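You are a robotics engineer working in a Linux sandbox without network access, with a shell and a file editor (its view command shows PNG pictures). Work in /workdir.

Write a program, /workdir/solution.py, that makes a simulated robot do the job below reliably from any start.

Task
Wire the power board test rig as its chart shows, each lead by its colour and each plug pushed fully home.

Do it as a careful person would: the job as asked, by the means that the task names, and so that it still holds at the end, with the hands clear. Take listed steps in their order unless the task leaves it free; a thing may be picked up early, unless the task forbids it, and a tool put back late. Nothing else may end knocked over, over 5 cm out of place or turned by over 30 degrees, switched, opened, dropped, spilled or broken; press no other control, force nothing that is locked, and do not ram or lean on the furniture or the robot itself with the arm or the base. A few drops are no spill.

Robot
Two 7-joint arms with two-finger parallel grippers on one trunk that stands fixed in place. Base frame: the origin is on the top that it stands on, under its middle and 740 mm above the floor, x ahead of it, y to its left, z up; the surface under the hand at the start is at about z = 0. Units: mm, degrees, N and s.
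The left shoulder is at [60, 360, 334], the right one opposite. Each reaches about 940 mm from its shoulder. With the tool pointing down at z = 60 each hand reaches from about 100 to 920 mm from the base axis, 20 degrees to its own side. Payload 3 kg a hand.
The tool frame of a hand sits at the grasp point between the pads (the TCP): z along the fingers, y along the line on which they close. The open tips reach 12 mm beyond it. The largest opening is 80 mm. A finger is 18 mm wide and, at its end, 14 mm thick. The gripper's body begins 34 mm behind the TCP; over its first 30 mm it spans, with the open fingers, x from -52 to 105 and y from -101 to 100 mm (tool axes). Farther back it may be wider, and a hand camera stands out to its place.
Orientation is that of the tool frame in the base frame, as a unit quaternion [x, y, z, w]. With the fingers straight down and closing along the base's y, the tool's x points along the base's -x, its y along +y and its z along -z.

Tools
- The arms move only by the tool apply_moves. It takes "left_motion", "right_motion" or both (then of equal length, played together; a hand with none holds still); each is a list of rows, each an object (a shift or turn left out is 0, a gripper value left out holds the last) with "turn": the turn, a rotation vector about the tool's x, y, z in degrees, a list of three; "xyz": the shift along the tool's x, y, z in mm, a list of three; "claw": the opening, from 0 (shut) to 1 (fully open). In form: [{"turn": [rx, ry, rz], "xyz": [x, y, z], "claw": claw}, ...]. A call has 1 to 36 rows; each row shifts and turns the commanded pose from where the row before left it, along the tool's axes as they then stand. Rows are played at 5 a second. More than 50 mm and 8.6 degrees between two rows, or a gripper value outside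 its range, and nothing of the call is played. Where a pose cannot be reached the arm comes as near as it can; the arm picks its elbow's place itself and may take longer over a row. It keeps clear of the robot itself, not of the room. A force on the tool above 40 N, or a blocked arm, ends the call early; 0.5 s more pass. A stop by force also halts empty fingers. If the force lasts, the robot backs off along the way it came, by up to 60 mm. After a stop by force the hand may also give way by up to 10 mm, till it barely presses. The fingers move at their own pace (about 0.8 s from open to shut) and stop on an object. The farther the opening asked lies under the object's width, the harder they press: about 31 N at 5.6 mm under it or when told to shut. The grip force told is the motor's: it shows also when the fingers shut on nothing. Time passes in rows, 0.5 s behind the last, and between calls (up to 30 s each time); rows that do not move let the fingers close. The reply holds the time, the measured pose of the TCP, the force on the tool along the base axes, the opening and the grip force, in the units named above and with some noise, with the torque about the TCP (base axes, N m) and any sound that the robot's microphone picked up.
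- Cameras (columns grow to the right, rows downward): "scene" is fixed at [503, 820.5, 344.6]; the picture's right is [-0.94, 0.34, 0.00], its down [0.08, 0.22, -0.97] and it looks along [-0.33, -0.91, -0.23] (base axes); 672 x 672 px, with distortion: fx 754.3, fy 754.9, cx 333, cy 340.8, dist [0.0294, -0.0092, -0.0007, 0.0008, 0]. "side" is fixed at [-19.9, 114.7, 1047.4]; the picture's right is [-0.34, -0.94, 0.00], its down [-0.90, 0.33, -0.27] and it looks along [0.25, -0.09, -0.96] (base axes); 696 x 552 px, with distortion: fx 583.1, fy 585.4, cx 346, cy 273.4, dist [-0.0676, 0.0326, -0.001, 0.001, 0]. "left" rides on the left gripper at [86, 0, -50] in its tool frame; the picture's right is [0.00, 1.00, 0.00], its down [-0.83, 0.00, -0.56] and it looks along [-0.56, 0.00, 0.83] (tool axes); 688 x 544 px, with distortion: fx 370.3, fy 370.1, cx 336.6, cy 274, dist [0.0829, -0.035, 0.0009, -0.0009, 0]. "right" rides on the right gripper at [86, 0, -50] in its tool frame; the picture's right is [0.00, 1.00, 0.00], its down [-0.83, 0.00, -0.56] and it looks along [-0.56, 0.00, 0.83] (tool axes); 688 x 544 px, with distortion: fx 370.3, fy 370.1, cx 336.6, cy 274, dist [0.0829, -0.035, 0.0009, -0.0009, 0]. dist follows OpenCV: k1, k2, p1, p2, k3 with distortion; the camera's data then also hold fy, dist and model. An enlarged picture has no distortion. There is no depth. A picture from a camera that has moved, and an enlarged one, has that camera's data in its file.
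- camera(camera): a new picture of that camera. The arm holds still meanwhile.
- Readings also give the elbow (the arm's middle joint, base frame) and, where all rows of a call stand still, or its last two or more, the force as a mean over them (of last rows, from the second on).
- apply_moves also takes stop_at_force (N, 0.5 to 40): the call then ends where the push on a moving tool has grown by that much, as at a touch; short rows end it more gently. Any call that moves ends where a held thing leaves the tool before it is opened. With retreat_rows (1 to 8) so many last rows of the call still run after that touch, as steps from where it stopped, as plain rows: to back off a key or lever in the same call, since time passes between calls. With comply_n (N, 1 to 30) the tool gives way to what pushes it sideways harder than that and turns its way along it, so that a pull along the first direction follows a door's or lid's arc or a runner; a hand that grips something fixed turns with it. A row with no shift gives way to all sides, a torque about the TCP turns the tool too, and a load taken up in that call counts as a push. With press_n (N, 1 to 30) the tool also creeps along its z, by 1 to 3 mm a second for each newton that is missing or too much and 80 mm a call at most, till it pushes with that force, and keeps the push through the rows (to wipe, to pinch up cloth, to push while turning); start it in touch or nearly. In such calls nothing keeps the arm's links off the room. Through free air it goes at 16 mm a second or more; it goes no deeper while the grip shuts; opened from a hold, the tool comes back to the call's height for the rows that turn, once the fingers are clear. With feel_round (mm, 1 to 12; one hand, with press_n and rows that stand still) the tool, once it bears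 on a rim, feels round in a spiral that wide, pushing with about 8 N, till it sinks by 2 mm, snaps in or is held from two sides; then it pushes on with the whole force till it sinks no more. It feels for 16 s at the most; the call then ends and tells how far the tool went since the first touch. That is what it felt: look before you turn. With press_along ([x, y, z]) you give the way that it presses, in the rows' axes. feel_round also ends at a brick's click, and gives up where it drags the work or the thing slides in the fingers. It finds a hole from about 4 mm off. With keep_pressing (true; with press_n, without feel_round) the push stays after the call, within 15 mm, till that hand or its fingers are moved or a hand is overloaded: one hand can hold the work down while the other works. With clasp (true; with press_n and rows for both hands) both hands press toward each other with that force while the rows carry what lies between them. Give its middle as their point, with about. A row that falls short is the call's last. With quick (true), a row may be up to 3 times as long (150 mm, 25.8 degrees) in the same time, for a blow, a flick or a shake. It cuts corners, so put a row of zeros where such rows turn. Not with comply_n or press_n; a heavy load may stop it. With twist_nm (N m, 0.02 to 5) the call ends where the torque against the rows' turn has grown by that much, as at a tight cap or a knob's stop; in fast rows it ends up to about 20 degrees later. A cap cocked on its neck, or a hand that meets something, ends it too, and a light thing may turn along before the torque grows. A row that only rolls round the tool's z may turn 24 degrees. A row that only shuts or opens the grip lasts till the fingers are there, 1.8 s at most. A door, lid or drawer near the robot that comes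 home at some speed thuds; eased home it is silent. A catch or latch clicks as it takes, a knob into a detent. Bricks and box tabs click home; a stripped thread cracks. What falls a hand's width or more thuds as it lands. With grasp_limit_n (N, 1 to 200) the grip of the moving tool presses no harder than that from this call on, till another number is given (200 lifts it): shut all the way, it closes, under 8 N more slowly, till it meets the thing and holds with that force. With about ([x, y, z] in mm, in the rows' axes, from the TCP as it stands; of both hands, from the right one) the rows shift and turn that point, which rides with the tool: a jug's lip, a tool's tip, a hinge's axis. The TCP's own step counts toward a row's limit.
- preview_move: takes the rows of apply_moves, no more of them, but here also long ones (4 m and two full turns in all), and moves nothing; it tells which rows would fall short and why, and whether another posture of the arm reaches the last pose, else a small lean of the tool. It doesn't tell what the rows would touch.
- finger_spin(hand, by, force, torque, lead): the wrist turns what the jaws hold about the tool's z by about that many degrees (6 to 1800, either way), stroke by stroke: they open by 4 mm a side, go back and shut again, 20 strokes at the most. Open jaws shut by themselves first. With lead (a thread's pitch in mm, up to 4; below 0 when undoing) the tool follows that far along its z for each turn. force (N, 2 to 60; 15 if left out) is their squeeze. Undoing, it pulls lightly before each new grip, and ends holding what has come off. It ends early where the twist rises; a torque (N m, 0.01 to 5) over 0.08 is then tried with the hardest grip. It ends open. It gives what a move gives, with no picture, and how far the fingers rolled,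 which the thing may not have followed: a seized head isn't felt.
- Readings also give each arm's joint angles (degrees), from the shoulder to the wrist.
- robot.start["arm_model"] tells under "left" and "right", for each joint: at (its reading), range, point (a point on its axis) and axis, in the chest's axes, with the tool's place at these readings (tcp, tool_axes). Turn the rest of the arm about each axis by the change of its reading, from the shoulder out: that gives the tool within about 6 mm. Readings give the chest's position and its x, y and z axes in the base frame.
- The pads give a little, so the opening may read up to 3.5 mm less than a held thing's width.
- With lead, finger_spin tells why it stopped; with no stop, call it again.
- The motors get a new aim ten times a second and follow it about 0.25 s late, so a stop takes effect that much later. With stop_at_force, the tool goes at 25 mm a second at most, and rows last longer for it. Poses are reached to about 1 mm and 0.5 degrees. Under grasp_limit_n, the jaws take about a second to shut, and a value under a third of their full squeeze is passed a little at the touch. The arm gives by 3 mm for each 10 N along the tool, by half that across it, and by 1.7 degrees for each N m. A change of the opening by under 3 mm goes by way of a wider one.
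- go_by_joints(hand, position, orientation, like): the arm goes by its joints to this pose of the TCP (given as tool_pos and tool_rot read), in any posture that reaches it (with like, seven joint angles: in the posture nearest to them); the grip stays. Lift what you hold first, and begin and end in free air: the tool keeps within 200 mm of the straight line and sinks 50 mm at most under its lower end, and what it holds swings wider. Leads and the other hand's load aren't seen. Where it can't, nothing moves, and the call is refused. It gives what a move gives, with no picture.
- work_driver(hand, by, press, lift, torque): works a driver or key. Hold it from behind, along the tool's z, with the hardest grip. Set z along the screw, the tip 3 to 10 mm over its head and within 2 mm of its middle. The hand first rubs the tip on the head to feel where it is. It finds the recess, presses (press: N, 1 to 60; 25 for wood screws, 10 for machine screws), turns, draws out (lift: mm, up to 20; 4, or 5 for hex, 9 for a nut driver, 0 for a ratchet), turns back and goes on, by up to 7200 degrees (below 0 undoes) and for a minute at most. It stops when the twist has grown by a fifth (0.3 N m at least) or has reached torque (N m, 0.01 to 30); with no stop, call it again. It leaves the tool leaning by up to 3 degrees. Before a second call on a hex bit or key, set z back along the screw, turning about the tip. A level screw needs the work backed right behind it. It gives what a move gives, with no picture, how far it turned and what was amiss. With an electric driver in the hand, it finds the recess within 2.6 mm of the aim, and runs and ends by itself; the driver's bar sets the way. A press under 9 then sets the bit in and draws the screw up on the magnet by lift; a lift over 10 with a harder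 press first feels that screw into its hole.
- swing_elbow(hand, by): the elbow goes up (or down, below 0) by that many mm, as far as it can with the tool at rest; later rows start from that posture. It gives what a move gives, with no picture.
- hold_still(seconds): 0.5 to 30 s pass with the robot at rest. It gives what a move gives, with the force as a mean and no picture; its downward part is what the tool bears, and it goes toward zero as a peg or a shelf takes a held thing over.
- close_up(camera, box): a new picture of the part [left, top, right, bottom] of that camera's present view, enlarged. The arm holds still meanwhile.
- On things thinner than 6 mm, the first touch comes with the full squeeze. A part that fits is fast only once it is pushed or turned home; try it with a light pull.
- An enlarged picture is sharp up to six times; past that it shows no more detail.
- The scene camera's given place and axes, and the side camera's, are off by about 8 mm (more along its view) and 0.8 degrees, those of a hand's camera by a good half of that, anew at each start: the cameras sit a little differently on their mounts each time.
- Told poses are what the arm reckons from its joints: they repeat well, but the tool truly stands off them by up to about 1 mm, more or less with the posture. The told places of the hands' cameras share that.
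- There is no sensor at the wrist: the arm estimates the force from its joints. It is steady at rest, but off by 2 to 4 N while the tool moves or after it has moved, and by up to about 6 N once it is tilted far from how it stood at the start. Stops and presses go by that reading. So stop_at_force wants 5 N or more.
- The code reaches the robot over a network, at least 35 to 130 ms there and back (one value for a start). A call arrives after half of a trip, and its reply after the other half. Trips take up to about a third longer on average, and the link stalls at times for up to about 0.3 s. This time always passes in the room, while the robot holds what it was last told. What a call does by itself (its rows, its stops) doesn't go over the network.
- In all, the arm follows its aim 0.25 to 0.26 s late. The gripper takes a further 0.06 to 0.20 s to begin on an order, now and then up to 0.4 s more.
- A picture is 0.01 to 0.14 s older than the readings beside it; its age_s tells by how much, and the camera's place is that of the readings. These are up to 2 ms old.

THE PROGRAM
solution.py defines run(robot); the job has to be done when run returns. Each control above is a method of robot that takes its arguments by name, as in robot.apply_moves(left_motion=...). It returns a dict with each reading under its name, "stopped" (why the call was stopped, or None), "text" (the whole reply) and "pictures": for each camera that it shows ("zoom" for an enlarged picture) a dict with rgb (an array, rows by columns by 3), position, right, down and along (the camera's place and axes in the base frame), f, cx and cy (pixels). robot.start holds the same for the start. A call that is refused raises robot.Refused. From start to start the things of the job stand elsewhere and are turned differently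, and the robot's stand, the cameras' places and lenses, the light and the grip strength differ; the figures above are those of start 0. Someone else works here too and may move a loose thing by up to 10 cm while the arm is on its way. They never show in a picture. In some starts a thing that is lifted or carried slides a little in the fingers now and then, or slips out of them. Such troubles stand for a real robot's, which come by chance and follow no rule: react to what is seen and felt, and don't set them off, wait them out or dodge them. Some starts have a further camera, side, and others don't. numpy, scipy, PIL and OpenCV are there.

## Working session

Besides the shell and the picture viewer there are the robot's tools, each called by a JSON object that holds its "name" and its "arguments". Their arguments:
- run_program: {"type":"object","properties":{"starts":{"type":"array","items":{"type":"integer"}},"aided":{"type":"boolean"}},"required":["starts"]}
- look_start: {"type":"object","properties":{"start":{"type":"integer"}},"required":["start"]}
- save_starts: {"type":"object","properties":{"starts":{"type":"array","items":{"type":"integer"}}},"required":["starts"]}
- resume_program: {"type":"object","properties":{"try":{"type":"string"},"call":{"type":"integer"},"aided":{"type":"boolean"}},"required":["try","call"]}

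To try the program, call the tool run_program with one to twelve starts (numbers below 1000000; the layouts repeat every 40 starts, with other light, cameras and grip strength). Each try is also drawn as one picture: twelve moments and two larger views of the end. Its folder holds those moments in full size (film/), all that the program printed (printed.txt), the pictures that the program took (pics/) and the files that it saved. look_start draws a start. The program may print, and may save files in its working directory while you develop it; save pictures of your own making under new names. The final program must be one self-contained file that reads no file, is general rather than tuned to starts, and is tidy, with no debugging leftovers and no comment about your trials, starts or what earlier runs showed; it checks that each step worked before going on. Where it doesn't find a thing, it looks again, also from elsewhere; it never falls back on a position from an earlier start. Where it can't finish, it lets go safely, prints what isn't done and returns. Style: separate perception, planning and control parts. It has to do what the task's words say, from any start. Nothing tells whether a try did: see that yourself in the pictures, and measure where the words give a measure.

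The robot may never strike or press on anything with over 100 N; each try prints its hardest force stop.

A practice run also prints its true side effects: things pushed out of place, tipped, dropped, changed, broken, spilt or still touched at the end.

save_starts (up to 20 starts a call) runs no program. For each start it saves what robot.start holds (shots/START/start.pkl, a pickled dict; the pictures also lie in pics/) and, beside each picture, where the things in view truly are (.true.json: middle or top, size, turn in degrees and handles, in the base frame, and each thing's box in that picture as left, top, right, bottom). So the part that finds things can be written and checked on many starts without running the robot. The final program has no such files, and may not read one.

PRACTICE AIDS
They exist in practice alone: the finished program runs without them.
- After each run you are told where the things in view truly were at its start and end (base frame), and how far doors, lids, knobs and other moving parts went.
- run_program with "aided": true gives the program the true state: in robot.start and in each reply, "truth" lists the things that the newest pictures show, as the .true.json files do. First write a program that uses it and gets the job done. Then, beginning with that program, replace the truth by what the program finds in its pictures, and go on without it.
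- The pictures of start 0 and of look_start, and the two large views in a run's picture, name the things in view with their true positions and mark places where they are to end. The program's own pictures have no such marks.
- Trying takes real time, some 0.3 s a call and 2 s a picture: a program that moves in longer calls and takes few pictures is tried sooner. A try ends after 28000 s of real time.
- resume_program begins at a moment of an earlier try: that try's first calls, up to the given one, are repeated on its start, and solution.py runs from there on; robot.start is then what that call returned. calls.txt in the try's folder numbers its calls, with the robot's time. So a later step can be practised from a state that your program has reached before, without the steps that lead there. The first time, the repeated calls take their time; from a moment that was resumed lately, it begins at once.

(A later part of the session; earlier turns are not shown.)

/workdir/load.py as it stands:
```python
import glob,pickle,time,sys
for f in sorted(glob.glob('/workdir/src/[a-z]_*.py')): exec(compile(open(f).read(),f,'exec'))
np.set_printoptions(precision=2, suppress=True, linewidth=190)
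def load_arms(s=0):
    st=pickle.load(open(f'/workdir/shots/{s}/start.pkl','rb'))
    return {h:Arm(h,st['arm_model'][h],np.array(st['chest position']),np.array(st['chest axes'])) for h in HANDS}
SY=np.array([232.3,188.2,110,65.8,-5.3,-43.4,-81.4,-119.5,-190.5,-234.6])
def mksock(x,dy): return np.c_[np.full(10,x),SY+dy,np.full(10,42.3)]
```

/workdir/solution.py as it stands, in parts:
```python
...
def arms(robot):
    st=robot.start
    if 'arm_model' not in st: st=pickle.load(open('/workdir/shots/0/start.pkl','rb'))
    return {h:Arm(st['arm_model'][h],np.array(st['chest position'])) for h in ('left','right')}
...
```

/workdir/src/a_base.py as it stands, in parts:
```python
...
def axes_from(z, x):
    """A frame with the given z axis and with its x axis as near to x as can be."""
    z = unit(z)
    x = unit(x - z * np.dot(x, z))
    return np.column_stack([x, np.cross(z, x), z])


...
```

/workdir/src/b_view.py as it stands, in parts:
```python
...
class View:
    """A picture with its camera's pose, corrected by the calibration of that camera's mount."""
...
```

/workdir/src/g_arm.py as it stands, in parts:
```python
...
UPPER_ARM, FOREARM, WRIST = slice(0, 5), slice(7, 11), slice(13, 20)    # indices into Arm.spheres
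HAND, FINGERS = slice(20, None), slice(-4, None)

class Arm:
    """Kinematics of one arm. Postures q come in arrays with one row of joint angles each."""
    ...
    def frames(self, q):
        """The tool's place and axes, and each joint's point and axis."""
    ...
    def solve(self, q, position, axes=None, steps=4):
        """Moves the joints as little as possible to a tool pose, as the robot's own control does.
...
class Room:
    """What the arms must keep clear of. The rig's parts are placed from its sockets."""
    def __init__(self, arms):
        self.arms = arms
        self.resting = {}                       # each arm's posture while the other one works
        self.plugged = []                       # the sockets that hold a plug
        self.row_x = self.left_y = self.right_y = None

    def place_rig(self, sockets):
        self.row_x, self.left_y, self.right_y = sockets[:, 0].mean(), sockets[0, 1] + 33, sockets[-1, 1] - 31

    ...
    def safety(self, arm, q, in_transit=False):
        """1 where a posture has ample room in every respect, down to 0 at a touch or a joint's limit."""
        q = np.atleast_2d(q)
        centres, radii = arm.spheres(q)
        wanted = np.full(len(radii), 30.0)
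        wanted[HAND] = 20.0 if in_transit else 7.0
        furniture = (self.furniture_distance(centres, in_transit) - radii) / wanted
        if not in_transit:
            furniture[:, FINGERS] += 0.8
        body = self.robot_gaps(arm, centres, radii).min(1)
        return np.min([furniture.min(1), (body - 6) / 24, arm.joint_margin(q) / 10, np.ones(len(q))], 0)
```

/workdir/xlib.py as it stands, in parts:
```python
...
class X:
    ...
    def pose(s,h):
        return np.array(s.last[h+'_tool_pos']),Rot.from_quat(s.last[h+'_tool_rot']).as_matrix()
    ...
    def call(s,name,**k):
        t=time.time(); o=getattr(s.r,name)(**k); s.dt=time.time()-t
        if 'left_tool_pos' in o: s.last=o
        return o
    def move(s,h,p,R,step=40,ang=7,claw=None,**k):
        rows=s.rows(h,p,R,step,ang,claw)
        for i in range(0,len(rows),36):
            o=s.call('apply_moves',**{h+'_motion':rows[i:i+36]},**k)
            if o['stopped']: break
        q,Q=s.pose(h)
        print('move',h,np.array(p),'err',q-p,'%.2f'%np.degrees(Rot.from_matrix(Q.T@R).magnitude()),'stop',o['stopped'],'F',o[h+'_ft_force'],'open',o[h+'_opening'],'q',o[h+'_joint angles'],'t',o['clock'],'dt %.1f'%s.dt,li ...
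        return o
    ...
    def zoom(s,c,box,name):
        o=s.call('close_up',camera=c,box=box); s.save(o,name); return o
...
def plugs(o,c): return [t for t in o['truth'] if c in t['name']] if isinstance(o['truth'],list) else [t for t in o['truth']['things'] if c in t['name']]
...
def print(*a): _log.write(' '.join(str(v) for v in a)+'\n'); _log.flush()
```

View /workdir/start0/pics/000_side.png

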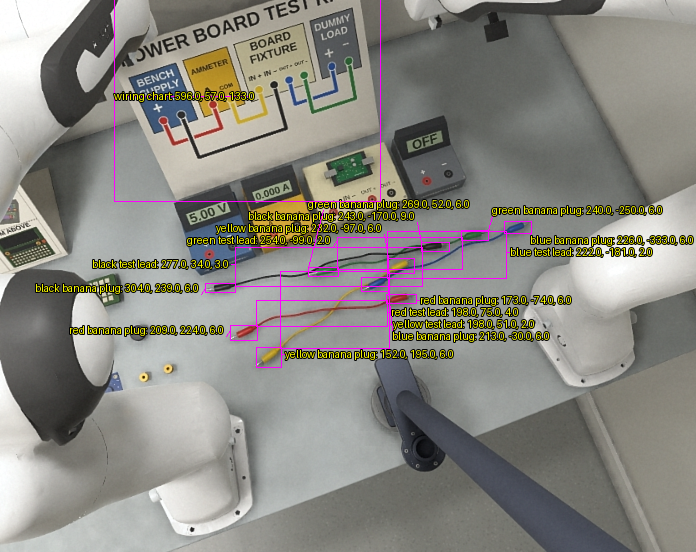

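View /workdir/start0/pics/000_scene.png

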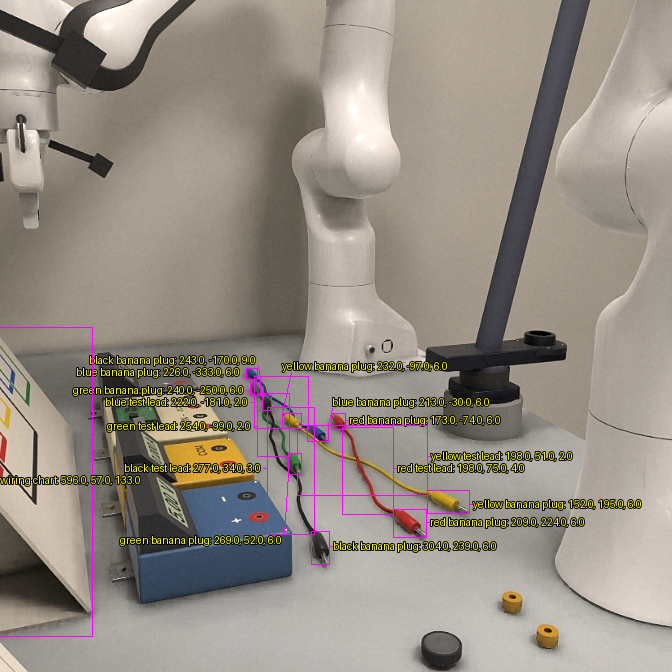

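```bash
cd /workdir && cut -c1-170 runs/008_start0/calls.txt | head -32; cat runs/008_start0/log.txt | cut -c1-220 | head -30
```

```text
1 1.6 s apply_moves
2 3.4 s apply_moves
3 5.1 s go_by_joints
4 6.1 s apply_moves
5 6.3 s camera
6 8.1 s apply_moves
7 8.2 s camera
8 9.7 s apply_moves
9 9.8 s close_up
10 11.7 s apply_moves
11 11.8 s close_up
12 12.0 s camera
13 13.2 s hold_still
14 18.1 s apply_moves
15 18.2 s camera
16 23.3 s apply_moves
17 23.4 s camera
18 24.4 s apply_moves
19 25.6 s hold_still
20 26.8 s hold_still
21 27.6 s apply_moves
22 27.8 s close_up
23 29.0 s apply_moves
24 30.3 s apply_moves
25 31.5 s apply_moves
26 32.8 s apply_moves
27 34.0 s apply_moves
28 35.3 s apply_moves
29 36.5 s apply_moves
30 37.7 s apply_moves
31 39.0 s apply_moves
32 40.2 s apply_moves
move left [349.  111.4  80. ] err [-0.1  0.4  0.6] 0.00 stop None F [-1.5, 2.5, 0.8] open 10.7 q [22.2, 7.2, 22.4, 159.1, -133.0, 36.0, -196.8] t 27.6 dt 1.1 []
[{'name': 'red banana plug', 'centre': [358.0, 110.0, 70.0], 'size': [11.0, 11.0, 46.0], 'yaw': -9.0, 'tilt': 1, 'foot_top_z': [47.0, 94.0]}, {'name': 'red banana plug', 'centre': [216.0, 69.0, 6.0], 'size': [11.0, 11.0,
[348.9, 111.7, 79.0] [-1.61, 2.57, 0.87] 10.7 None [] [[358.0, 110.0, 69.0], [216.0, 69.0, 6.0]]
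[348.9, 111.8, 77.3] [-1.98, 2.84, 1.16] 10.7 None [] [[358.0, 110.0, 67.0], [216.0, 69.0, 6.0]]
[349.1, 111.7, 76.2] [-2.26, 3.1, 1.42] 10.7 None [] [[358.0, 110.0, 66.0], [216.0, 69.0, 6.0]]
[349.1, 111.7, 74.1] [-1.96, 2.84, 0.95] 10.7 None [] [[358.0, 110.0, 64.0], [216.0, 69.0, 6.0]]
[349.0, 111.7, 73.2] [-2.11, 2.64, 1.09] 10.7 None [] [[358.0, 110.0, 63.0], [216.0, 69.0, 6.0]]
[349.2, 111.9, 71.4] [-1.61, 3.44, 2.5] 10.7 None [] [[358.0, 110.0, 61.0], [216.0, 69.0, 6.0]]
[349.2, 111.9, 70.6] [-2.03, 3.81, 4.05] 10.7 None [] [[358.0, 110.0, 60.0], [216.0, 69.0, 6.0]]
[349.2, 111.8, 68.9] [-2.01, 4.06, 4.26] 10.7 None [] [[358.0, 110.0, 59.0], [216.0, 69.0, 6.0]]
[349.3, 111.8, 67.2] [-2.1, 2.33, 4.25] 10.7 None [] [[358.0, 110.0, 57.0], [216.0, 69.0, 6.0]]
[349.0, 112.0, 65.7] [-1.55, 1.97, 4.63] 10.7 None [] [[358.0, 110.0, 56.0], [216.0, 69.0, 6.0]]
[349.2, 112.0, 64.8] [-1.49, 2.18, 6.49] 10.7 None [] [[358.0, 110.0, 55.0], [216.0, 69.0, 6.0]]
[349.3, 111.8, 64.0] [-1.57, 2.62, 9.62] 10.7 None [] [[358.0, 110.0, 54.0], [216.0, 69.0, 6.0]]
[349.1, 111.7, 63.5] [-1.91, 2.98, 11.73] 10.7 None [] [[358.0, 110.0, 53.0], [216.0, 69.0, 6.0]]
[349.1, 112.0, 61.1] [-1.62, 2.59, 9.52] 10.7 None [] [[358.0, 110.0, 51.0], [216.0, 69.0, 6.0]]
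[349.1, 111.7, 59.7] [-1.59, 2.35, 9.43] 10.7 None ['heardsnap'] [[358.0, 110.0, 49.0], [216.0, 69.0, 6.0]]
[349.1, 111.6, 59.2] [-2.41, 3.13, 14.46] 10.7 None [] [[358.0, 110.0, 49.0], [216.0, 69.0, 6.0]]
[349.0, 111.6, 59.2] [-2.91, 3.7, 18.71] 10.7 None [] [[358.0, 110.0, 49.0], [216.0, 69.0, 6.0]]
[349.0, 111.5, 59.2] [-3.22, 4.18, 21.83] 10.7 None [] [[358.0, 110.0, 49.0], [216.0, 69.0, 6.0]]
[348.8, 111.6, 58.9] [-3.54, 4.96, 28.62] 10.7 None [] [[358.0, 110.0, 49.0], [216.0, 69.0, 6.0]]
[{'name': 'red banana plug', 'centre': [358.0, 110.0, 49.0], 'size': [11.0, 11.0, 46.0], 'yaw': -9.0, 'tilt': 0, 'foot_top_z': [26.0, 72.0]}, {'name': 'red banana plug', 'centre': [216.0, 69.0, 6.0], 'size': [11.0, 11.0,
move left [307.31 119.48 100.24] err [-0.41  0.12  0.26] 0.11 stop None F [-1.9, 2.9, 1.9] open 19.6 q [25.1, -1.8, 25.1, 165.7, -126.8, 33.4, -197.1] t 54.6 dt 1.6 []
[{'name': 'red test lead', 'centre': [313.0, 138.0, 43.0], 'corners': [[248.0, 107.0, 2.0], [236.0, 89.0, 6.0], [362.0, 112.0, 90.0], [346.0, 162.0, 69.0]], 'top_z': 98.0}, {'name': 'red banana plug', 'centre': [358.0, 1
move left [306.9 119.6 200.5] err [ 0.3 -0.7 -0.6] 0.11 stop None F [-2.9, 1.7, -1.5] open 19.6 q [-6.3, -38.8, 52.7, 166.2, -112.7, -3.5, -206.5] t 56.1 dt 0.8 []
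```

```bash
cd /workdir && cat > e1.py <<'EOF'
def run(robot):
    x=X(robot); h='left'
    x.call('hold_still',seconds=0.5)
    p,R=x.pose(h); P0=np.array([349.0,111.5,80])
    for off in [(1,0),(2,0),(3,0),(4,0),(-2,0),(-3,0),(0,2),(0,3),(0,-2),(0,-3)]:
        x.move(h,P0+[*off,0],R)
        o=x.call('apply_moves',left_motion=[{'xyz':(R.T@[0,0,-2]).tolist()}]*7,stop_at_force=8)
        print('OFF',off,o['left_tool_pos'],o['left_ft_force'],o['stopped'],[(t['centre'],t['tilt']) for t in plugs(o,'red banana')][:1])
        p,_=x.pose(h); x.move(h,[p[0],p[1],80],R)
    for off in [(4,0),(-3,3),(0,-5)]:
        x.move(h,P0+[*off,-3.5],R)
        o=x.call('apply_moves',left_motion=[{}]*3,press_n=16,feel_round=6,press_along=(R.T@[0,0,-1]).tolist())
        print('FEEL',off,o['text']); 
        o=x.zoom(h,[200,200,470,500],'d'); print(plugs(o,'red banana'))
        p,_=x.pose(h); x.move(h,[p[0],p[1],80],R,3)
        o=x.zoom(h,[200,200,470,500],'d'); print(plugs(o,'red banana'))
EOF
cat xlib.py kin.py e1.py > solution.py
```

```text
(no output)
```

{"name": "resume_program", "arguments": {"try": "runs/008_start0", "call": 22, "aided": true}}

```text
start 0: the program ran to its end; ended at 99 s after 46 calls; force stops 0; side effects: red test lead a is still touched; picture: runs/009_start0/film.png
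truly, at the start (base frame, mm): red test lead middle [198.0, 75.0, 4.0]; red banana plug middle [209.0, 224.0, 6.0], turned 2.0 degrees; red banana plug middle [173.0, -74.0, 6.0], turned -10.0 degrees; yellow test lead middle [198.0, 51.0, 2.0]; yellow banana plug middle [152.0, 195.0, 6.0], turned 13.0 degrees; yellow banana plug middle [232.0, -97.0, 6.0], turned 2.0 degrees; black test lead middle [277.0, 34.0, 3.0]; black banana plug middle [304.0, 239.0, 6.0], turned -11.0 degrees; black banana plug middle [243.0, -170.0, 9.0], turned 170.0 degrees; blue test lead middle [222.0, -181.0, 2.0]; blue banana plug middle [213.0, -30.0, 6.0], turned 1.0 degrees; blue banana plug middle [226.0, -333.0, 6.0], turned -4.0 degrees; green test lead middle [254.0, -99.0, 2.0]; green banana plug middle [269.0, 52.0, 6.0], turned -13.0 degrees; green banana plug middle [240.0, -250.0, 6.0], turned -13.0 degrees; wiring chart middle [596.0, 57.0, 133.0], turned -90.0 degrees
truly, at the end (base frame, mm): red test lead middle [313.0, 136.0, 55.0]; red banana plug middle [358.0, 110.0, 69.0], turned -9.0 degrees; red banana plug middle [216.0, 69.0, 6.0], turned -57.0 degrees; yellow test lead middle [200.0, 51.0, 2.0]; yellow banana plug middle [152.0, 195.0, 6.0], turned 13.0 degrees; yellow banana plug middle [232.0, -97.0, 6.0], turned 2.0 degrees; black test lead middle [277.0, 34.0, 3.0]; black banana plug middle [304.0, 239.0, 6.0], turned -11.0 degrees; black banana plug middle [243.0, -170.0, 9.0], turned 170.0 degrees; blue test lead middle [222.0, -181.0, 2.0]; blue banana plug middle [213.0, -30.0, 6.0], turned 2.0 degrees; blue banana plug middle [226.0, -333.0, 6.0], turned -4.0 degrees; green test lead middle [254.0, -99.0, 2.0]; green banana plug middle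 [269.0, 52.0, 6.0], turned -13.0 degrees; green banana plug middle [240.0, -250.0, 6.0], turned -13.0 degrees; wiring chart middle [596.0, 57.0, 133.0], turned -90.0 degrees
```

```bash
cd /workdir && grep -v '^move' runs/009_start0/log.txt | cut -c1-900
```

```text
OFF (1, 0) [349.5, 111.9, 66.5] [-4.1, 4.0, 4.4] None [([358.0, 110.0, 56.0], 1)]
OFF (2, 0) [350.9, 111.2, 74.8] [-2.5, 2.7, 2.0] stopped in row 5 (left hand): the force on the tool changed by as much as was asked; the commanded pose now lies on the row's line, as far along as the tool got [([360.0, 110.0, 64.0], 1)]
OFF (3, 0) [352.2, 111.5, 75.2] [-3.4, 2.0, 1.4] stopped in row 5 (left hand): the force on the tool changed by as much as was asked; the commanded pose now lies on the row's line, as far along as the tool got [([361.0, 110.0, 65.0], 1)]
OFF (4, 0) [351.9, 111.6, 75.0] [-2.5, 2.4, 2.6] stopped in row 5 (left hand): the force on the tool changed by as much as was asked; the commanded pose now lies on the row's line, as far along as the tool got [([361.0, 110.0, 65.0], 1)]
OFF (-2, 0) [348.7, 111.8, 67.8] [2.5, 3.3, 4.1] None [([358.0, 110.0, 58.0], 1)]
OFF (-3, 0) [348.8, 111.6, 67.4] [1.4, 3.4, 3.6] None [([358.0, 110.0, 57.0], 1)]
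OFF (0, 2) [348.9, 112.0, 67.0] [-3.1, -2.0, 4.7] None [([358.0, 110.0, 57.0], 1)]
OFF (0, 3) [349.7, 113.8, 75.0] [-1.6, 1.6, 1.6] stopped in row 5 (left hand): the force on the tool changed by as much as was asked; the commanded pose now lies on the row's line, as far along as the tool got [([358.0, 112.0, 65.0], 1)]
OFF (0, -2) [349.5, 109.5, 75.1] [-2.3, 2.5, 2.1] stopped in row 5 (left hand): the force on the tool changed by as much as was asked; the commanded pose now lies on the row's line, as far along as the tool got [([358.0, 108.0, 65.0], 1)]
OFF (0, -3) [349.3, 108.4, 75.1] [-2.2, 2.3, 1.5] stopped in row 5 (left hand): the force on the tool changed by as much as was asked; the commanded pose now lies on the row's line, as far along as the tool got [([358.0, 107.0, 65.0], 1)]
FEEL (4, 0) clock: 71.4
left_tool_pos: [348.8, 112.2, 59.2]
left_tool_rot: [0.084, 0.918, -0.046, 0.385]
left_ft_force: [-1.2, 1.3, 2.6]
left_mean force: [-2.72, 1.94, 7.41]
left_torque: [-0.1, -0.12, -0.09]
left_opening: 10.7
left_grip_force: 31.2
left_joint angles: [23.1, 12.2, 21.5, 158.3, -137.8, 40.0, -192.7]
left_elbow: [179.0, 277.0, 626.9]
right_tool_pos: [419.8, -299.9, 379.6]
right_tool_rot: [0.0, 1.0, 0.0, 0.0]
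right_ft_force: [-0.6, -0.5, 0.6]
right_mean force: [-0.41, -0.57, 0.34]
right_torque: [0.0, -0.02, -0.06]
right_opening: 80.0
right_grip_force: 0.0
right_joint angles: [5.0, -34.8, 3.8, 144.8, 2.3, 70.0, 7.4]
right_elbow: [-53.0, -364.0, 640.1]
left joints allow a turn about the tool's z of: [20.0, -360.0]
the left tool went since the first touch: [-3.7, 1.2, -15.8]
chest position: [-0.1, 0.1, 334.1]
chest axes: [[1.0, 0.0, 0.0], [0.0, 1.0, 0.0], [0.0, 0.0, 1.0]]
heard: snap
stopped in row 3 (left hand): it sank and bears again, or is held from two sides; the commanded pose is now the measured one
[{'name': 'red banana plug', 'centre': [358.0, 110.0, 49.0], 'size': [11.0, 11.0, 46.0], 'yaw': -10.0, 'tilt': 1, 'foot_top_z': [26.0, 72.0]}, {'name': 'red banana plug', 'centre': [216.0, 69.0, 6.0], 'size': [11.0, 11.0, 46.0], 'yaw': -26.0, 'tilt': 90, 'foot_top_z': [0.0, 11.0]}]
[{'name': 'red banana plug', 'centre': [358.0, 111.0, 70.0], 'size': [11.0, 11.0, 46.0], 'yaw': -9.0, 'tilt': 1, 'foot_top_z': [47.0, 93.0]}, {'name': 'red banana plug', 'centre': [216.0, 69.0, 6.0], 'size': [11.0, 11.0, 46.0], 'yaw': -58.0, 'tilt': 90, 'foot_top_z': [0.0, 11.0]}]
FEEL (-3, 3) clock: 82.6
left_tool_pos: [348.2, 112.0, 58.8]
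left_tool_rot: [0.084, 0.914, -0.041, 0.396]
left_ft_force: [-2.0, 2.8, 1.7]
left_mean force: [-2.07, 1.83, 8.08]
left_torque: [-0.11, -0.24, -0.12]
left_opening: 10.7
left_grip_force: 31.3
left_joint angles: [24.1, 12.4, 21.5, 158.6, -136.6, 42.1, -193.1]
left_elbow: [178.1, 274.0, 626.2]
right_tool_pos: [419.8, -300.0, 379.6]
right_tool_rot: [0.0, 1.0, 0.0, 0.0]
right_ft_force: [-0.6, 0.0, 1.1]
right_mean force: [-0.26, -0.21, 0.91]
right_torque: [-0.07, 0.0, -0.02]
right_opening: 80.0
right_grip_force: 0.1
right_joint angles: [5.0, -34.8, 3.8, 144.8, 2.3, 70.0, 7.4]
right_elbow: [-53.0, -364.0, 640.1]
left joints allow a turn about the tool's z of: [20.0, -360.0]
the left tool went since the first touch: [2.0, -3.2, -16.0]
chest position: [-0.1, 0.1, 334.1]
chest axes: [[1.0, 0.0, 0.0], [0.0, 1.0, 0.0], [0.0, 0.0, 1.0]]
heard: snap
stopped in row 3 (left hand): it sank and bears again, or is held from two sides; the commanded pose is now the measured one
[{'name': 'red banana plug', 'centre': [358.0, 110.0, 49.0], 'size': [11.0, 11.0, 46.0], 'yaw': -10.0, 'tilt': 2, 'foot_top_z': [26.0, 72.0]}, {'name': 'red banana plug', 'centre': [216.0, 69.0, 6.0], 'size': [11.0, 11.0, 46.0], 'yaw': -28.0, 'tilt': 90, 'foot_top_z': [0.0, 11.0]}]
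[{'name': 'red banana plug', 'centre': [358.0, 110.0, 70.0], 'size': [11.0, 11.0, 46.0], 'yaw': -10.0, 'tilt': 0, 'foot_top_z': [47.0, 93.0]}, {'name': 'red banana plug', 'centre': [216.0, 69.0, 6.0], 'size': [11.0, 11.0, 46.0], 'yaw': -57.0, 'tilt': 90, 'foot_top_z': [0.0, 11.0]}]
FEEL (0, -5) clock: 96.8
left_tool_pos: [349.2, 111.1, 58.9]
left_tool_rot: [0.071, 0.917, -0.032, 0.39]
left_ft_force: [-2.1, 2.6, 1.2]
left_mean force: [-2.91, 2.47, 8.35]
left_torque: [-0.24, -0.34, -0.18]
left_opening: 10.5
left_grip_force: 30.5
left_joint angles: [24.6, 12.5, 21.0, 158.0, -133.7, 41.2, -194.4]
left_elbow: [177.9, 273.1, 626.1]
right_tool_pos: [419.8, -299.9, 379.6]
right_tool_rot: [0.0, 1.0, 0.0, 0.0]
right_ft_force: [-0.2, -0.4, 0.6]
right_mean force: [0.02, -0.17, 0.71]
right_torque: [-0.01, -0.05, 0.0]
right_opening: 80.0
right_grip_force: 0.0
right_joint angles: [5.0, -34.8, 3.8, 144.8, 2.3, 70.0, 7.4]
right_elbow: [-53.0, -364.0, 640.1]
left joints allow a turn about the tool's z of: [10.0, -360.0]
the left tool went since the first touch: [0.8, 4.7, -16.2]
chest position: [-0.1, 0.1, 334.1]
chest axes: [[1.0, 0.0, 0.0], [0.0, 1.0, 0.0], [0.0, 0.0, 1.0]]
heard: snap
stopped in row 3 (left hand): it sank and bears again, or is held from two sides; the commanded pose is now the measured one
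[{'name': 'red banana plug', 'centre': [358.0, 110.0, 49.0], 'size': [11.0, 11.0, 46.0], 'yaw': -8.0, 'tilt': 0, 'foot_top_z': [26.0, 72.0]}, {'name': 'red banana plug', 'centre': [216.0, 69.0, 6.0], 'size': [11.0, 11.0, 46.0], 'yaw': -24.0, 'tilt': 90, 'foot_top_z': [0.0, 11.0]}]
[{'name': 'red banana plug', 'centre': [358.0, 110.0, 69.0], 'size': [11.0, 11.0, 46.0], 'yaw': -9.0, 'tilt': 1, 'foot_top_z': [46.0, 93.0]}, {'name': 'red banana plug', 'centre': [216.0, 69.0, 6.0], 'size': [11.0, 11.0, 46.0], 'yaw': -57.0, 'tilt': 90, 'foot_top_z': [0.0, 11.0]}]
```

```bash
cd /workdir && sed -n '/^def run/,$p' runs/005_start0/solution.py; cat t.py | head -50; python3 - <<'EOF'
exec(open('load.py').read())
A=load_arms(0); print(A['left'].limits.T, A['right'].limits.T)
for s in range(0,30,2):
    d=pickle.load(open(f'shots/{s}/start.pkl','rb')); P=d['pictures']
    print(s,P['scene']['position'],[ (P[h]['rgb'].shape[:2],round(P[h]['f'])) for h in HANDS],d['left_tool_pos'],d['right_tool_pos'])
EOF
```

```text
def run(robot):
    x=X(robot)
    PARK={'left':[400,430,420],'right':[400,-430,420]}
    for h in PARK:
        p,R=x.pose(h); x.move(h,[p[0],p[1],max(p[2],340)],DOWN)
    x.call('apply_moves',left_motion=[{'claw':1}])
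    order=['right','left'] if x.pose('left')[0][1]>60 else ['left','right']
    for h in PARK: x.move(h,PARK[h],DOWN)
    for h,s in (('left',1),('right',-1)):
        V=[([420,0,380],DOWN),viewpose([350,0,40],0,-5,0,330),viewpose([350,0,40],0,30,0,340),viewpose([350,0,40],-55*s,20,0,350),viewpose([350,0,40],55*s,20,0,350),viewpose([350,40*s,40],0,15,-25*s,340),viewpose([350,-40*s,40],0,15,20*s,340),([250,-90*s,330],rot([0,1,0],25)@DOWN),([250,110*s,330],rot([0,1,0],25)@DOWN)]
        for i,(p,R) in enumerate(V):
            x.move(h,p,R,48,8.4); o=x.call('camera',camera=h); o['tool']=x.pose(h); o['q']=x.last[h+'_joint angles']; x.save(o,f'{h}{i}')
        x.move(h,[250,110*s,200],rot([0,1,0],45)@DOWN,48,8.4,claw=0.3)
        x.call('hold_still',seconds=0.5)
        o=x.call('close_up',camera=h,box=[200,330,470,543]); o['tool']=x.pose(h); o['open']=x.last[h+'_opening']; x.save(o,f'{h}f')
        x.move(h,PARK[h],DOWN,48,8.4,claw=1)
exec(open('load.py').read())
A=load_arms(); room=Room(A)
for h,s in HANDS.items():
    room.resting[h]=A[h].solve(A[h].reference,np.array([330,380*s,420]),TOOL_DOWN,30)[0][0]
for x in (358,308):
  room.place_rig(mksock(x,0)); room.left_y+=100; room.right_y-=100
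  print('x',x)
  for y in (290,232,188,110,50,0,-50,-110,-190,-235,-290,-335):
    out='%5d '%y
    for h in HANDS:
      for yaw in (-40,-30,-20,-10,0,10,20,30,40):
        R=turn(UP,yaw)@axes_from([1,0,-1],np.array([-1,0,-1.])); p=np.array([x,y,64])-turn(UP,yaw)@[9.6,0,0]
        q=A[h].postures(p,R)
        s=room.safety(A[h],q) if len(q) else np.array([-1])
        # winding class: twist 180 reached from natural pick (J7+J5 ~ positive) or flipped
        c=(q[:,4]+q[:,6]>-150) if len(q) else np.array([True])
        f=lambda m:('%d'%min(9,int(s[m].max()*10)) if m.any() and s[m].max()>0 else '.')
        out+=f(c)+f(~c)+' '
      out+='  |  '
    print(out)
[[-164.  -99. -164.    6. -164.  -33. -209.]
 [ 164.   99.  164.  174.  164.  179.  119.]] [[-164.  -99. -164.    6. -164.  -33. -209.]
 [ 164.   99.  164.  174.  164.  179.  119.]]
0 [503.  820.5 344.6] [((544, 688), 370), ((544, 688), 370)] [572.5, 271.7, 332.7] [529.9, -289.5, 261.8]
2 [-105.8  -11.3  874.5] [((544, 688), 370), ((544, 688), 370)] [528.3, 202.4, 271.9] [582.0, -326.0, 277.9]
4 [282.3 800.  437.4] [((544, 688), 370), ((544, 688), 370)] [552.0, 56.0, 314.1] [557.8, -355.2, 328.8]
6 [265.8 603.5 815.8] [((544, 688), 370), ((544, 688), 370)] [551.4, 203.5, 316.7] [593.9, -314.6, 258.5]
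8 [528.7 701.2 482.8] [((544, 688), 370), ((544, 688), 370)] [500.1, 160.2, 305.5] [510.2, -248.0, 293.0]
10 [ -13.9 -189.4 1013.5] [((544, 688), 370), ((544, 688), 370)] [485.2, -12.4, 265.4] [481.6, -439.9, 303.6]
12 [533.8 857.1 414.7] [((544, 688), 370), ((544, 688), 370)] [615.8, 302.5, 363.3] [511.7, -179.1, 321.6]
14 [457.4 741.4 444.6] [((544, 688), 370), ((544, 688), 370)] [497.7, 173.6, 336.6] [561.4, -198.2, 310.4]
16 [419.9 629.7 797.7] [((544, 688), 370), ((544, 688), 370)] [619.9, 275.2, 266.4] [520.0, -209.3, 352.8]
18 [186.1 879.2 433.1] [((544, 688), 370), ((544, 688), 370)] [529.7, 181.0, 260.6] [631.8, -285.8, 258.3]
20 [432.1 580.8 787.4] [((544, 688), 370), ((544, 688), 370)] [564.8, 240.3, 354.4] [613.9, -276.9, 362.8]
22 [422.3 842.5 498.8] [((544, 688), 370), ((544, 688), 370)] [454.9, 237.5, 320.9] [617.4, -299.2, 347.5]
24 [ 549.8 -390.1  864.8] [((544, 688), 370), ((544, 688), 370)] [469.1, 309.2, 295.5] [626.7, -103.8, 344.2]
26 [-94.7   6.9 882. ] [((544, 688), 370), ((544, 688), 370)] [487.9, 257.6, 266.7] [572.6, -206.6, 261.3]
28 [445.7 761.5 502.4] [((544, 688), 370), ((544, 688), 370)] [531.3, 176.1, 260.3] [522.7, -215.0, 333.2]
```

```bash
cd /workdir && python3 - <<'EOF'
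import re
s=open('src/g_arm.py').read()
s=s.replace("""        if not in_transit:
            furniture[:, FINGERS] += 0.8
""","")
s=s.replace("""HAND, FINGERS = slice(20, None), slice(-4, None)""","""HAND = slice(20, None)""")
s=s.replace("""        self.row_x = self.left_y = self.right_y = None
""","""        self.row_x, self.left_y, self.right_y = 300.0, 400.0, -230.0    # a wide berth till the rig is seen
""")
open('src/g_arm.py','w').write(s)
EOF
cat > src/h_routes.py <<'EOF'


# ---- Routes --------------------------------------------------------------------------
# A tool pose is written as a key: x, y, z, heading, lean. The heading is the compass direction
# of the hand's camera side. With a lean over 0 that side is low and the fingers point away from it.

SAFE = 0.35                                     # the least safety that a route may have


def key_at(position, heading, lean):
    return np.array([*position, heading, lean], float)


def shifted(key, shift):
    return key + np.concatenate([shift, np.zeros(np.shape(shift)[:-1] + (2,))], -1)


def attitude(key):
    key = np.asarray(key, float)
    return Rotation.from_euler("ZY", key[..., 3:], degrees=True).as_matrix() @ axes_from(-UP, X_AXIS)


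def compass(degrees):
    angle = np.radians(degrees)
    return np.stack([np.cos(angle), np.sin(angle), 0 * angle], -1)


def bearing(vector):
    return np.degrees(np.arctan2(vector[..., 1], vector[..., 0]))


def wrapped(degrees):
    return (degrees + 180) % 360 - 180


def trace(route, length=30.0, angle=7.5):
    """Splits a route (keys along the first axis, possibly in batches) into short steps."""
    steps = []
    for start, end in zip(route[:-1], route[1:]):
        change = end - start
        count = max(np.linalg.norm(change[..., :3], axis=-1).max() / length,
                    np.linalg.norm(change[..., 3:], axis=-1).max() / angle)
        count = max(1, int(np.ceil(count)))
        steps += [start + change * k / count for k in range(1, count + 1)]
    return steps


def rehearse(room, arm, q, route):
    """Plays routes from the postures q, one of each per row. Gives the least safety met, and the last postures."""
    q = np.array(np.atleast_2d(q), float)
    route = [np.broadcast_to(key, (len(q), 5)) for key in route]
    least = np.ones(len(q))
    for key in trace(route, 35.0, 9.0):
        alive = np.flatnonzero(least > 0)
        if not len(alive):
            break
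        moved, error = arm.solve(q[alive], key[alive, :3], attitude(key[alive]), steps=3)
        swing = np.abs(moved - q[alive]).max(1)
        least[alive] = np.min([least[alive], room.safety(arm, moved), (45 - swing) / 15, 2 - error], 0)
        q[alive] = moved
    return least, q


def safe_postures(room, arm, key, in_transit=True):
    """Postures at a key, with their safety; those that are like the arm's present one come first."""
    present = room.resting[arm.name]
    nearest, error = arm.solve(present, key[:3], attitude(key), steps=20)
    q = np.concatenate([nearest[error < 0.5], arm.postures(key[:3], attitude(key))])
    if not len(q):
        return q, np.zeros(0)
    safety = room.safety(arm, q, in_transit)
    order = np.argsort(np.abs(q - present).sum(1) / 600 - safety)
    order = order[safety[order] > SAFE]
    return q[order], safety[order]


def find_way(room, arm, goal):
    """Postures through which the empty hand can go from where it is to the goal, or None."""
    start = room.resting[arm.name]
    needed = min(0.8, room.safety(arm, [start, goal], True).min() - 0.1)

    def clear(a, b):
        count = 2 + int(np.abs(b - a).max() / 4)
        return room.safety(arm, np.linspace(a, b, count), True).min() >= needed

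    if clear(start, goal):
        return [goal]
    random = np.random.default_rng(0)
    trees = ([(start, None)], [(goal, None)])
    for attempt in range(1500):
        grown, other = trees[attempt % 2], trees[1 - attempt % 2]
        aim = start + (goal - start) * random.random(7) + random.normal(0, 15 + attempt / 25, 7)
        parent = min(grown, key=lambda node: np.sum((node[0] - aim) ** 2))
        aim = parent[0] + (aim - parent[0]) * min(1, 60 / np.abs(aim - parent[0]).max())
        if not clear(parent[0], aim):
            continue
        grown.append((aim, parent))
        mate = min(other, key=lambda node: np.sum((node[0] - aim) ** 2))
        if clear(aim, mate[0]):
            way = branch(grown[-1])[::-1] + branch(mate)
            return shortened(way if attempt % 2 == 0 else way[::-1], clear)[1:]
    return None


def branch(node):
    return [node[0]] + (branch(node[1]) if node[1] else [])


def shortened(way, clear):
    for far in range(len(way) - 1, 0, -1):
        if far == 1 or clear(way[0], way[far]):
            return [way[0]] + shortened(way[far:], clear)
    return way
EOF
cat > src/m_control.py <<'EOF'


# ======================================================================================
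# Control
# ======================================================================================

class Setback(Exception):
    """A step did not work out; the job takes stock and tries again."""


class Link:
    """The robot's controls, with its latest readings."""

    def __init__(self, robot):
        self.robot = robot
        self.readings = dict(robot.start)

    def call(self, control, **arguments):
        try:
            reply = getattr(self.robot, control)(**arguments)
        except self.robot.Refused as refusal:
            raise Setback(f"{control} was refused: {refusal}") from refusal
        self.readings.update(reply)
        return reply


class Hand:
    """One arm with its gripper and its camera."""

    def __init__(self, link, room, name):
        self.link, self.room, self.name = link, room, name
        self.arm = room.arms[name]
        self.mount = np.zeros(6)
        room.resting[name] = self.reading("joint angles")

    def reading(self, what):
        return np.array(self.link.readings[f"{self.name}_{what}"], float)

    @property
    def position(self):
        return self.reading("tool_pos")

    @property
    def axes(self):
        return Rotation.from_quat(self.reading("tool_rot")).as_matrix()

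    @property
    def key(self):
        axes = self.axes
        heading = bearing(axes[:, 1]) + 90
        return key_at(self.position, heading, np.degrees(np.arctan2(-axes[:, 2] @ compass(heading), -axes[2, 2])))

    def call(self, control, **arguments):
        reply = self.link.call(control, **arguments)
        self.room.resting[self.name] = self.reading("joint angles")
        return reply

    def play(self, rows, **options):
        """Plays rows till one is stopped; gives the last reply."""
        for first in range(0, len(rows), 36):
            reply = self.call("apply_moves", **{f"{self.name}_motion": rows[first:first + 36]}, **options)
            if reply["stopped"]:
                break
        return reply

    def rows_along(self, route, length):
        position, axes = self.position, self.axes
        start = self.key
        start[3] = route[0][3] + wrapped(start[3] - route[0][3])
        rows = []
        for key in trace([start, *route], length):
            turned = Rotation.from_matrix(axes.T @ attitude(key)).as_rotvec(degrees=True)
            rows.append({"xyz": (axes.T @ (key[:3] - position)).tolist(), "turn": turned.tolist()})
            position, axes = key[:3], attitude(key)
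        return rows

    def follow(self, *route, length=30.0, **options):
        """Takes the tool through the keys of a route, and makes sure that it got to the end."""
        reply = self.play(self.rows_along(route, length), **options)
        if reply["stopped"]:
            raise Setback(f"the {self.name} hand was {reply['stopped']}")
        if np.linalg.norm(self.position - route[-1][:3]) > 8:
            raise Setback(f"the {self.name} hand fell short of its aim")

    def travel(self, goal):
        """Takes the empty hand to a posture through free air."""
        way = find_way(self.room, self.arm, goal)
        if way is None:
            raise Setback(f"the {self.name} arm finds no way")
        for stop in way:
            start = self.room.resting[self.name]
            count = int(np.ceil(np.abs(stop - start).max() / 70))
            for q in np.linspace(start, stop, count + 1)[1:]:
                at, tool = self.arm.frames(q)[:2]
                reply = self.call("go_by_joints", hand=self.name, position=at[0].tolist(), like=q.tolist(),
                                  orientation=Rotation.from_matrix(tool[0]).as_quat().tolist())
                if reply["stopped"]:
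                    raise Setback(f"the {self.name} hand was {reply['stopped']}")

    def travel_to(self, key):
        postures, _ = safe_postures(self.room, self.arm, key)
        if not len(postures):
            raise Setback(f"the {self.name} arm has no safe posture at {key.round()}")
        self.travel(postures[0])

    def open_to(self, width):
        self.play([{"claw": width / 80}])

    def look(self, box=None):
        if box is None:
            return View(self.link.call("camera", camera=self.name)["pictures"][self.name], self.mount)
        return View(self.link.call("close_up", camera=self.name, box=box)["pictures"]["zoom"], self.mount)
EOF
cat > dev.py <<'EOF'

# ---- development only
import builtins, pickle, time as _time
np.set_printoptions(precision=1, suppress=True, linewidth=200)
_log=open('log.txt','a')
def print(*a): _log.write(' '.join(str(v) for v in a)+'\n'); _log.flush()
def make_arms(st):
    if 'arm_model' not in st: st=pickle.load(open('/workdir/shots/0/start.pkl','rb'))
    return {h:Arm(h,st['arm_model'][h],np.array(st['chest position']),np.array(st['chest axes'])) for h in HANDS}
_call=Link.call
def _logged(self,control,**k):
    self.n=getattr(self,'n',0)+1; t=_time.time()
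    try: o=_call(self,control,**k)
    except Setback as e: print('  #%d'%self.n,control,'REFUSED',e,k); raise
    h=k.get('hand') or k.get('camera') or ('left' if 'left_motion' in k else 'right')
    if control in('camera','close_up'): print('  #%d'%self.n,control,h,'dt %.1f'%(_time.time()-t)); return o
    ex={a:b for a,b in k.items() if a in('stop_at_force','press_n','feel_round')}
    print('  #%d'%self.n,control,h,len(k.get(h+'_motion',[])),ex or '',o[h+'_tool_pos'],'q',np.round(o[h+'_joint angles']).astype(int),('dq',np.array(o[h+'_joint angles'])-k['like']) if 'like' in k else '','F',o[h+'_ft_force'],'w',o[h+'_opening'],o.get('heard',''),(o['stopped'] or '')[:90],'t',o['clock'],'dt %.1f'%(_time.time()-t))
    return o
Link.call=_logged
EOF
cat > e1.py <<'EOF'
def run(robot):
    link=Link(robot); room=Room(make_arms(robot.start)); H={h:Hand(link,room,h) for h in HANDS}
    for h,hand in H.items():
        k=hand.key; k[2]=400; k2=k.copy(); k2[0]=450; hand.follow(k,k2)
    for h,hand in H.items(): hand.travel_to(key_at([330,400*HANDS[h],420],180,0)); hand.open_to(24)
    room.place_rig(np.c_[np.full(10,358),np.linspace(232,-235,10),np.full(10,42.3)])
    rng=np.random.default_rng(1)
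    for h,hand in H.items():
        for i in range(12):
            key=key_at([rng.uniform(120,260),rng.uniform(-280,280),145],rng.uniform(0,360),rng.choice([0,-45]))
            q,s=safe_postures(room,hand.arm,key)
            if not len(q): print('none',key); continue
            j=rng.integers(len(q)); t=_time.time(); w=find_way(room,hand.arm,q[j]); print('GO',h,key,q[j],s[j],w and len(w),'%.1f s'%(_time.time()-t))
            try: hand.travel(q[j])
            except Setback as e: print('SETBACK',e)
        hand.travel_to(key_at([330,400*HANDS[h],420],180,0))
EOF
cat src/[a-z]_*.py dev.py e1.py > solution.py
```

```text
(no output)
```

{"name": "run_program", "arguments": {"starts": [0]}}

```text
start 0: the program ran to its end; ended at 134 s after 55 calls; force stops 0; side effects: none; picture: runs/010_start0/film.png
truly, at the start (base frame, mm): red test lead middle [198.0, 75.0, 4.0]; red banana plug middle [209.0, 224.0, 6.0], turned 2.0 degrees; red banana plug middle [173.0, -74.0, 6.0], turned -10.0 degrees; yellow test lead middle [198.0, 51.0, 2.0]; yellow banana plug middle [152.0, 195.0, 6.0], turned 13.0 degrees; yellow banana plug middle [232.0, -97.0, 6.0], turned 2.0 degrees; black test lead middle [277.0, 34.0, 3.0]; black banana plug middle [304.0, 239.0, 6.0], turned -11.0 degrees; black banana plug middle [243.0, -170.0, 9.0], turned 170.0 degrees; blue test lead middle [222.0, -181.0, 2.0]; blue banana plug middle [213.0, -30.0, 6.0], turned 1.0 degrees; blue banana plug middle [226.0, -333.0, 6.0], turned -4.0 degrees; green test lead middle [254.0, -99.0, 2.0]; green banana plug middle [269.0, 52.0, 6.0], turned -13.0 degrees; green banana plug middle [240.0, -250.0, 6.0], turned -13.0 degrees; wiring chart middle [596.0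, 57.0, 133.0], turned -90.0 degrees
truly, at the end (base frame, mm): red test lead middle [198.0, 75.0, 4.0]; red banana plug middle [209.0, 224.0, 6.0], turned 2.0 degrees; red banana plug middle [173.0, -74.0, 6.0], turned -10.0 degrees; yellow test lead middle [198.0, 51.0, 2.0]; yellow banana plug middle [152.0, 195.0, 6.0], turned 13.0 degrees; yellow banana plug middle [232.0, -97.0, 6.0], turned 2.0 degrees; black test lead middle [277.0, 34.0, 3.0]; black banana plug middle [304.0, 239.0, 6.0], turned -11.0 degrees; black banana plug middle [243.0, -170.0, 9.0], turned 170.0 degrees; blue test lead middle [222.0, -181.0, 2.0]; blue banana plug middle [213.0, -30.0, 6.0], turned 1.0 degrees; blue banana plug middle [226.0, -333.0, 6.0], turned -4.0 degrees; green test lead middle [254.0, -99.0, 2.0]; green banana plug middle [269.0, 52.0, 6.0], turned -13.0 degrees; green banana plug middle [240.0, -250.0, 6.0], turned -13.0 degrees; round speaker middle [272.0, 400.0, 6.0], turned -90.0 degrees
```

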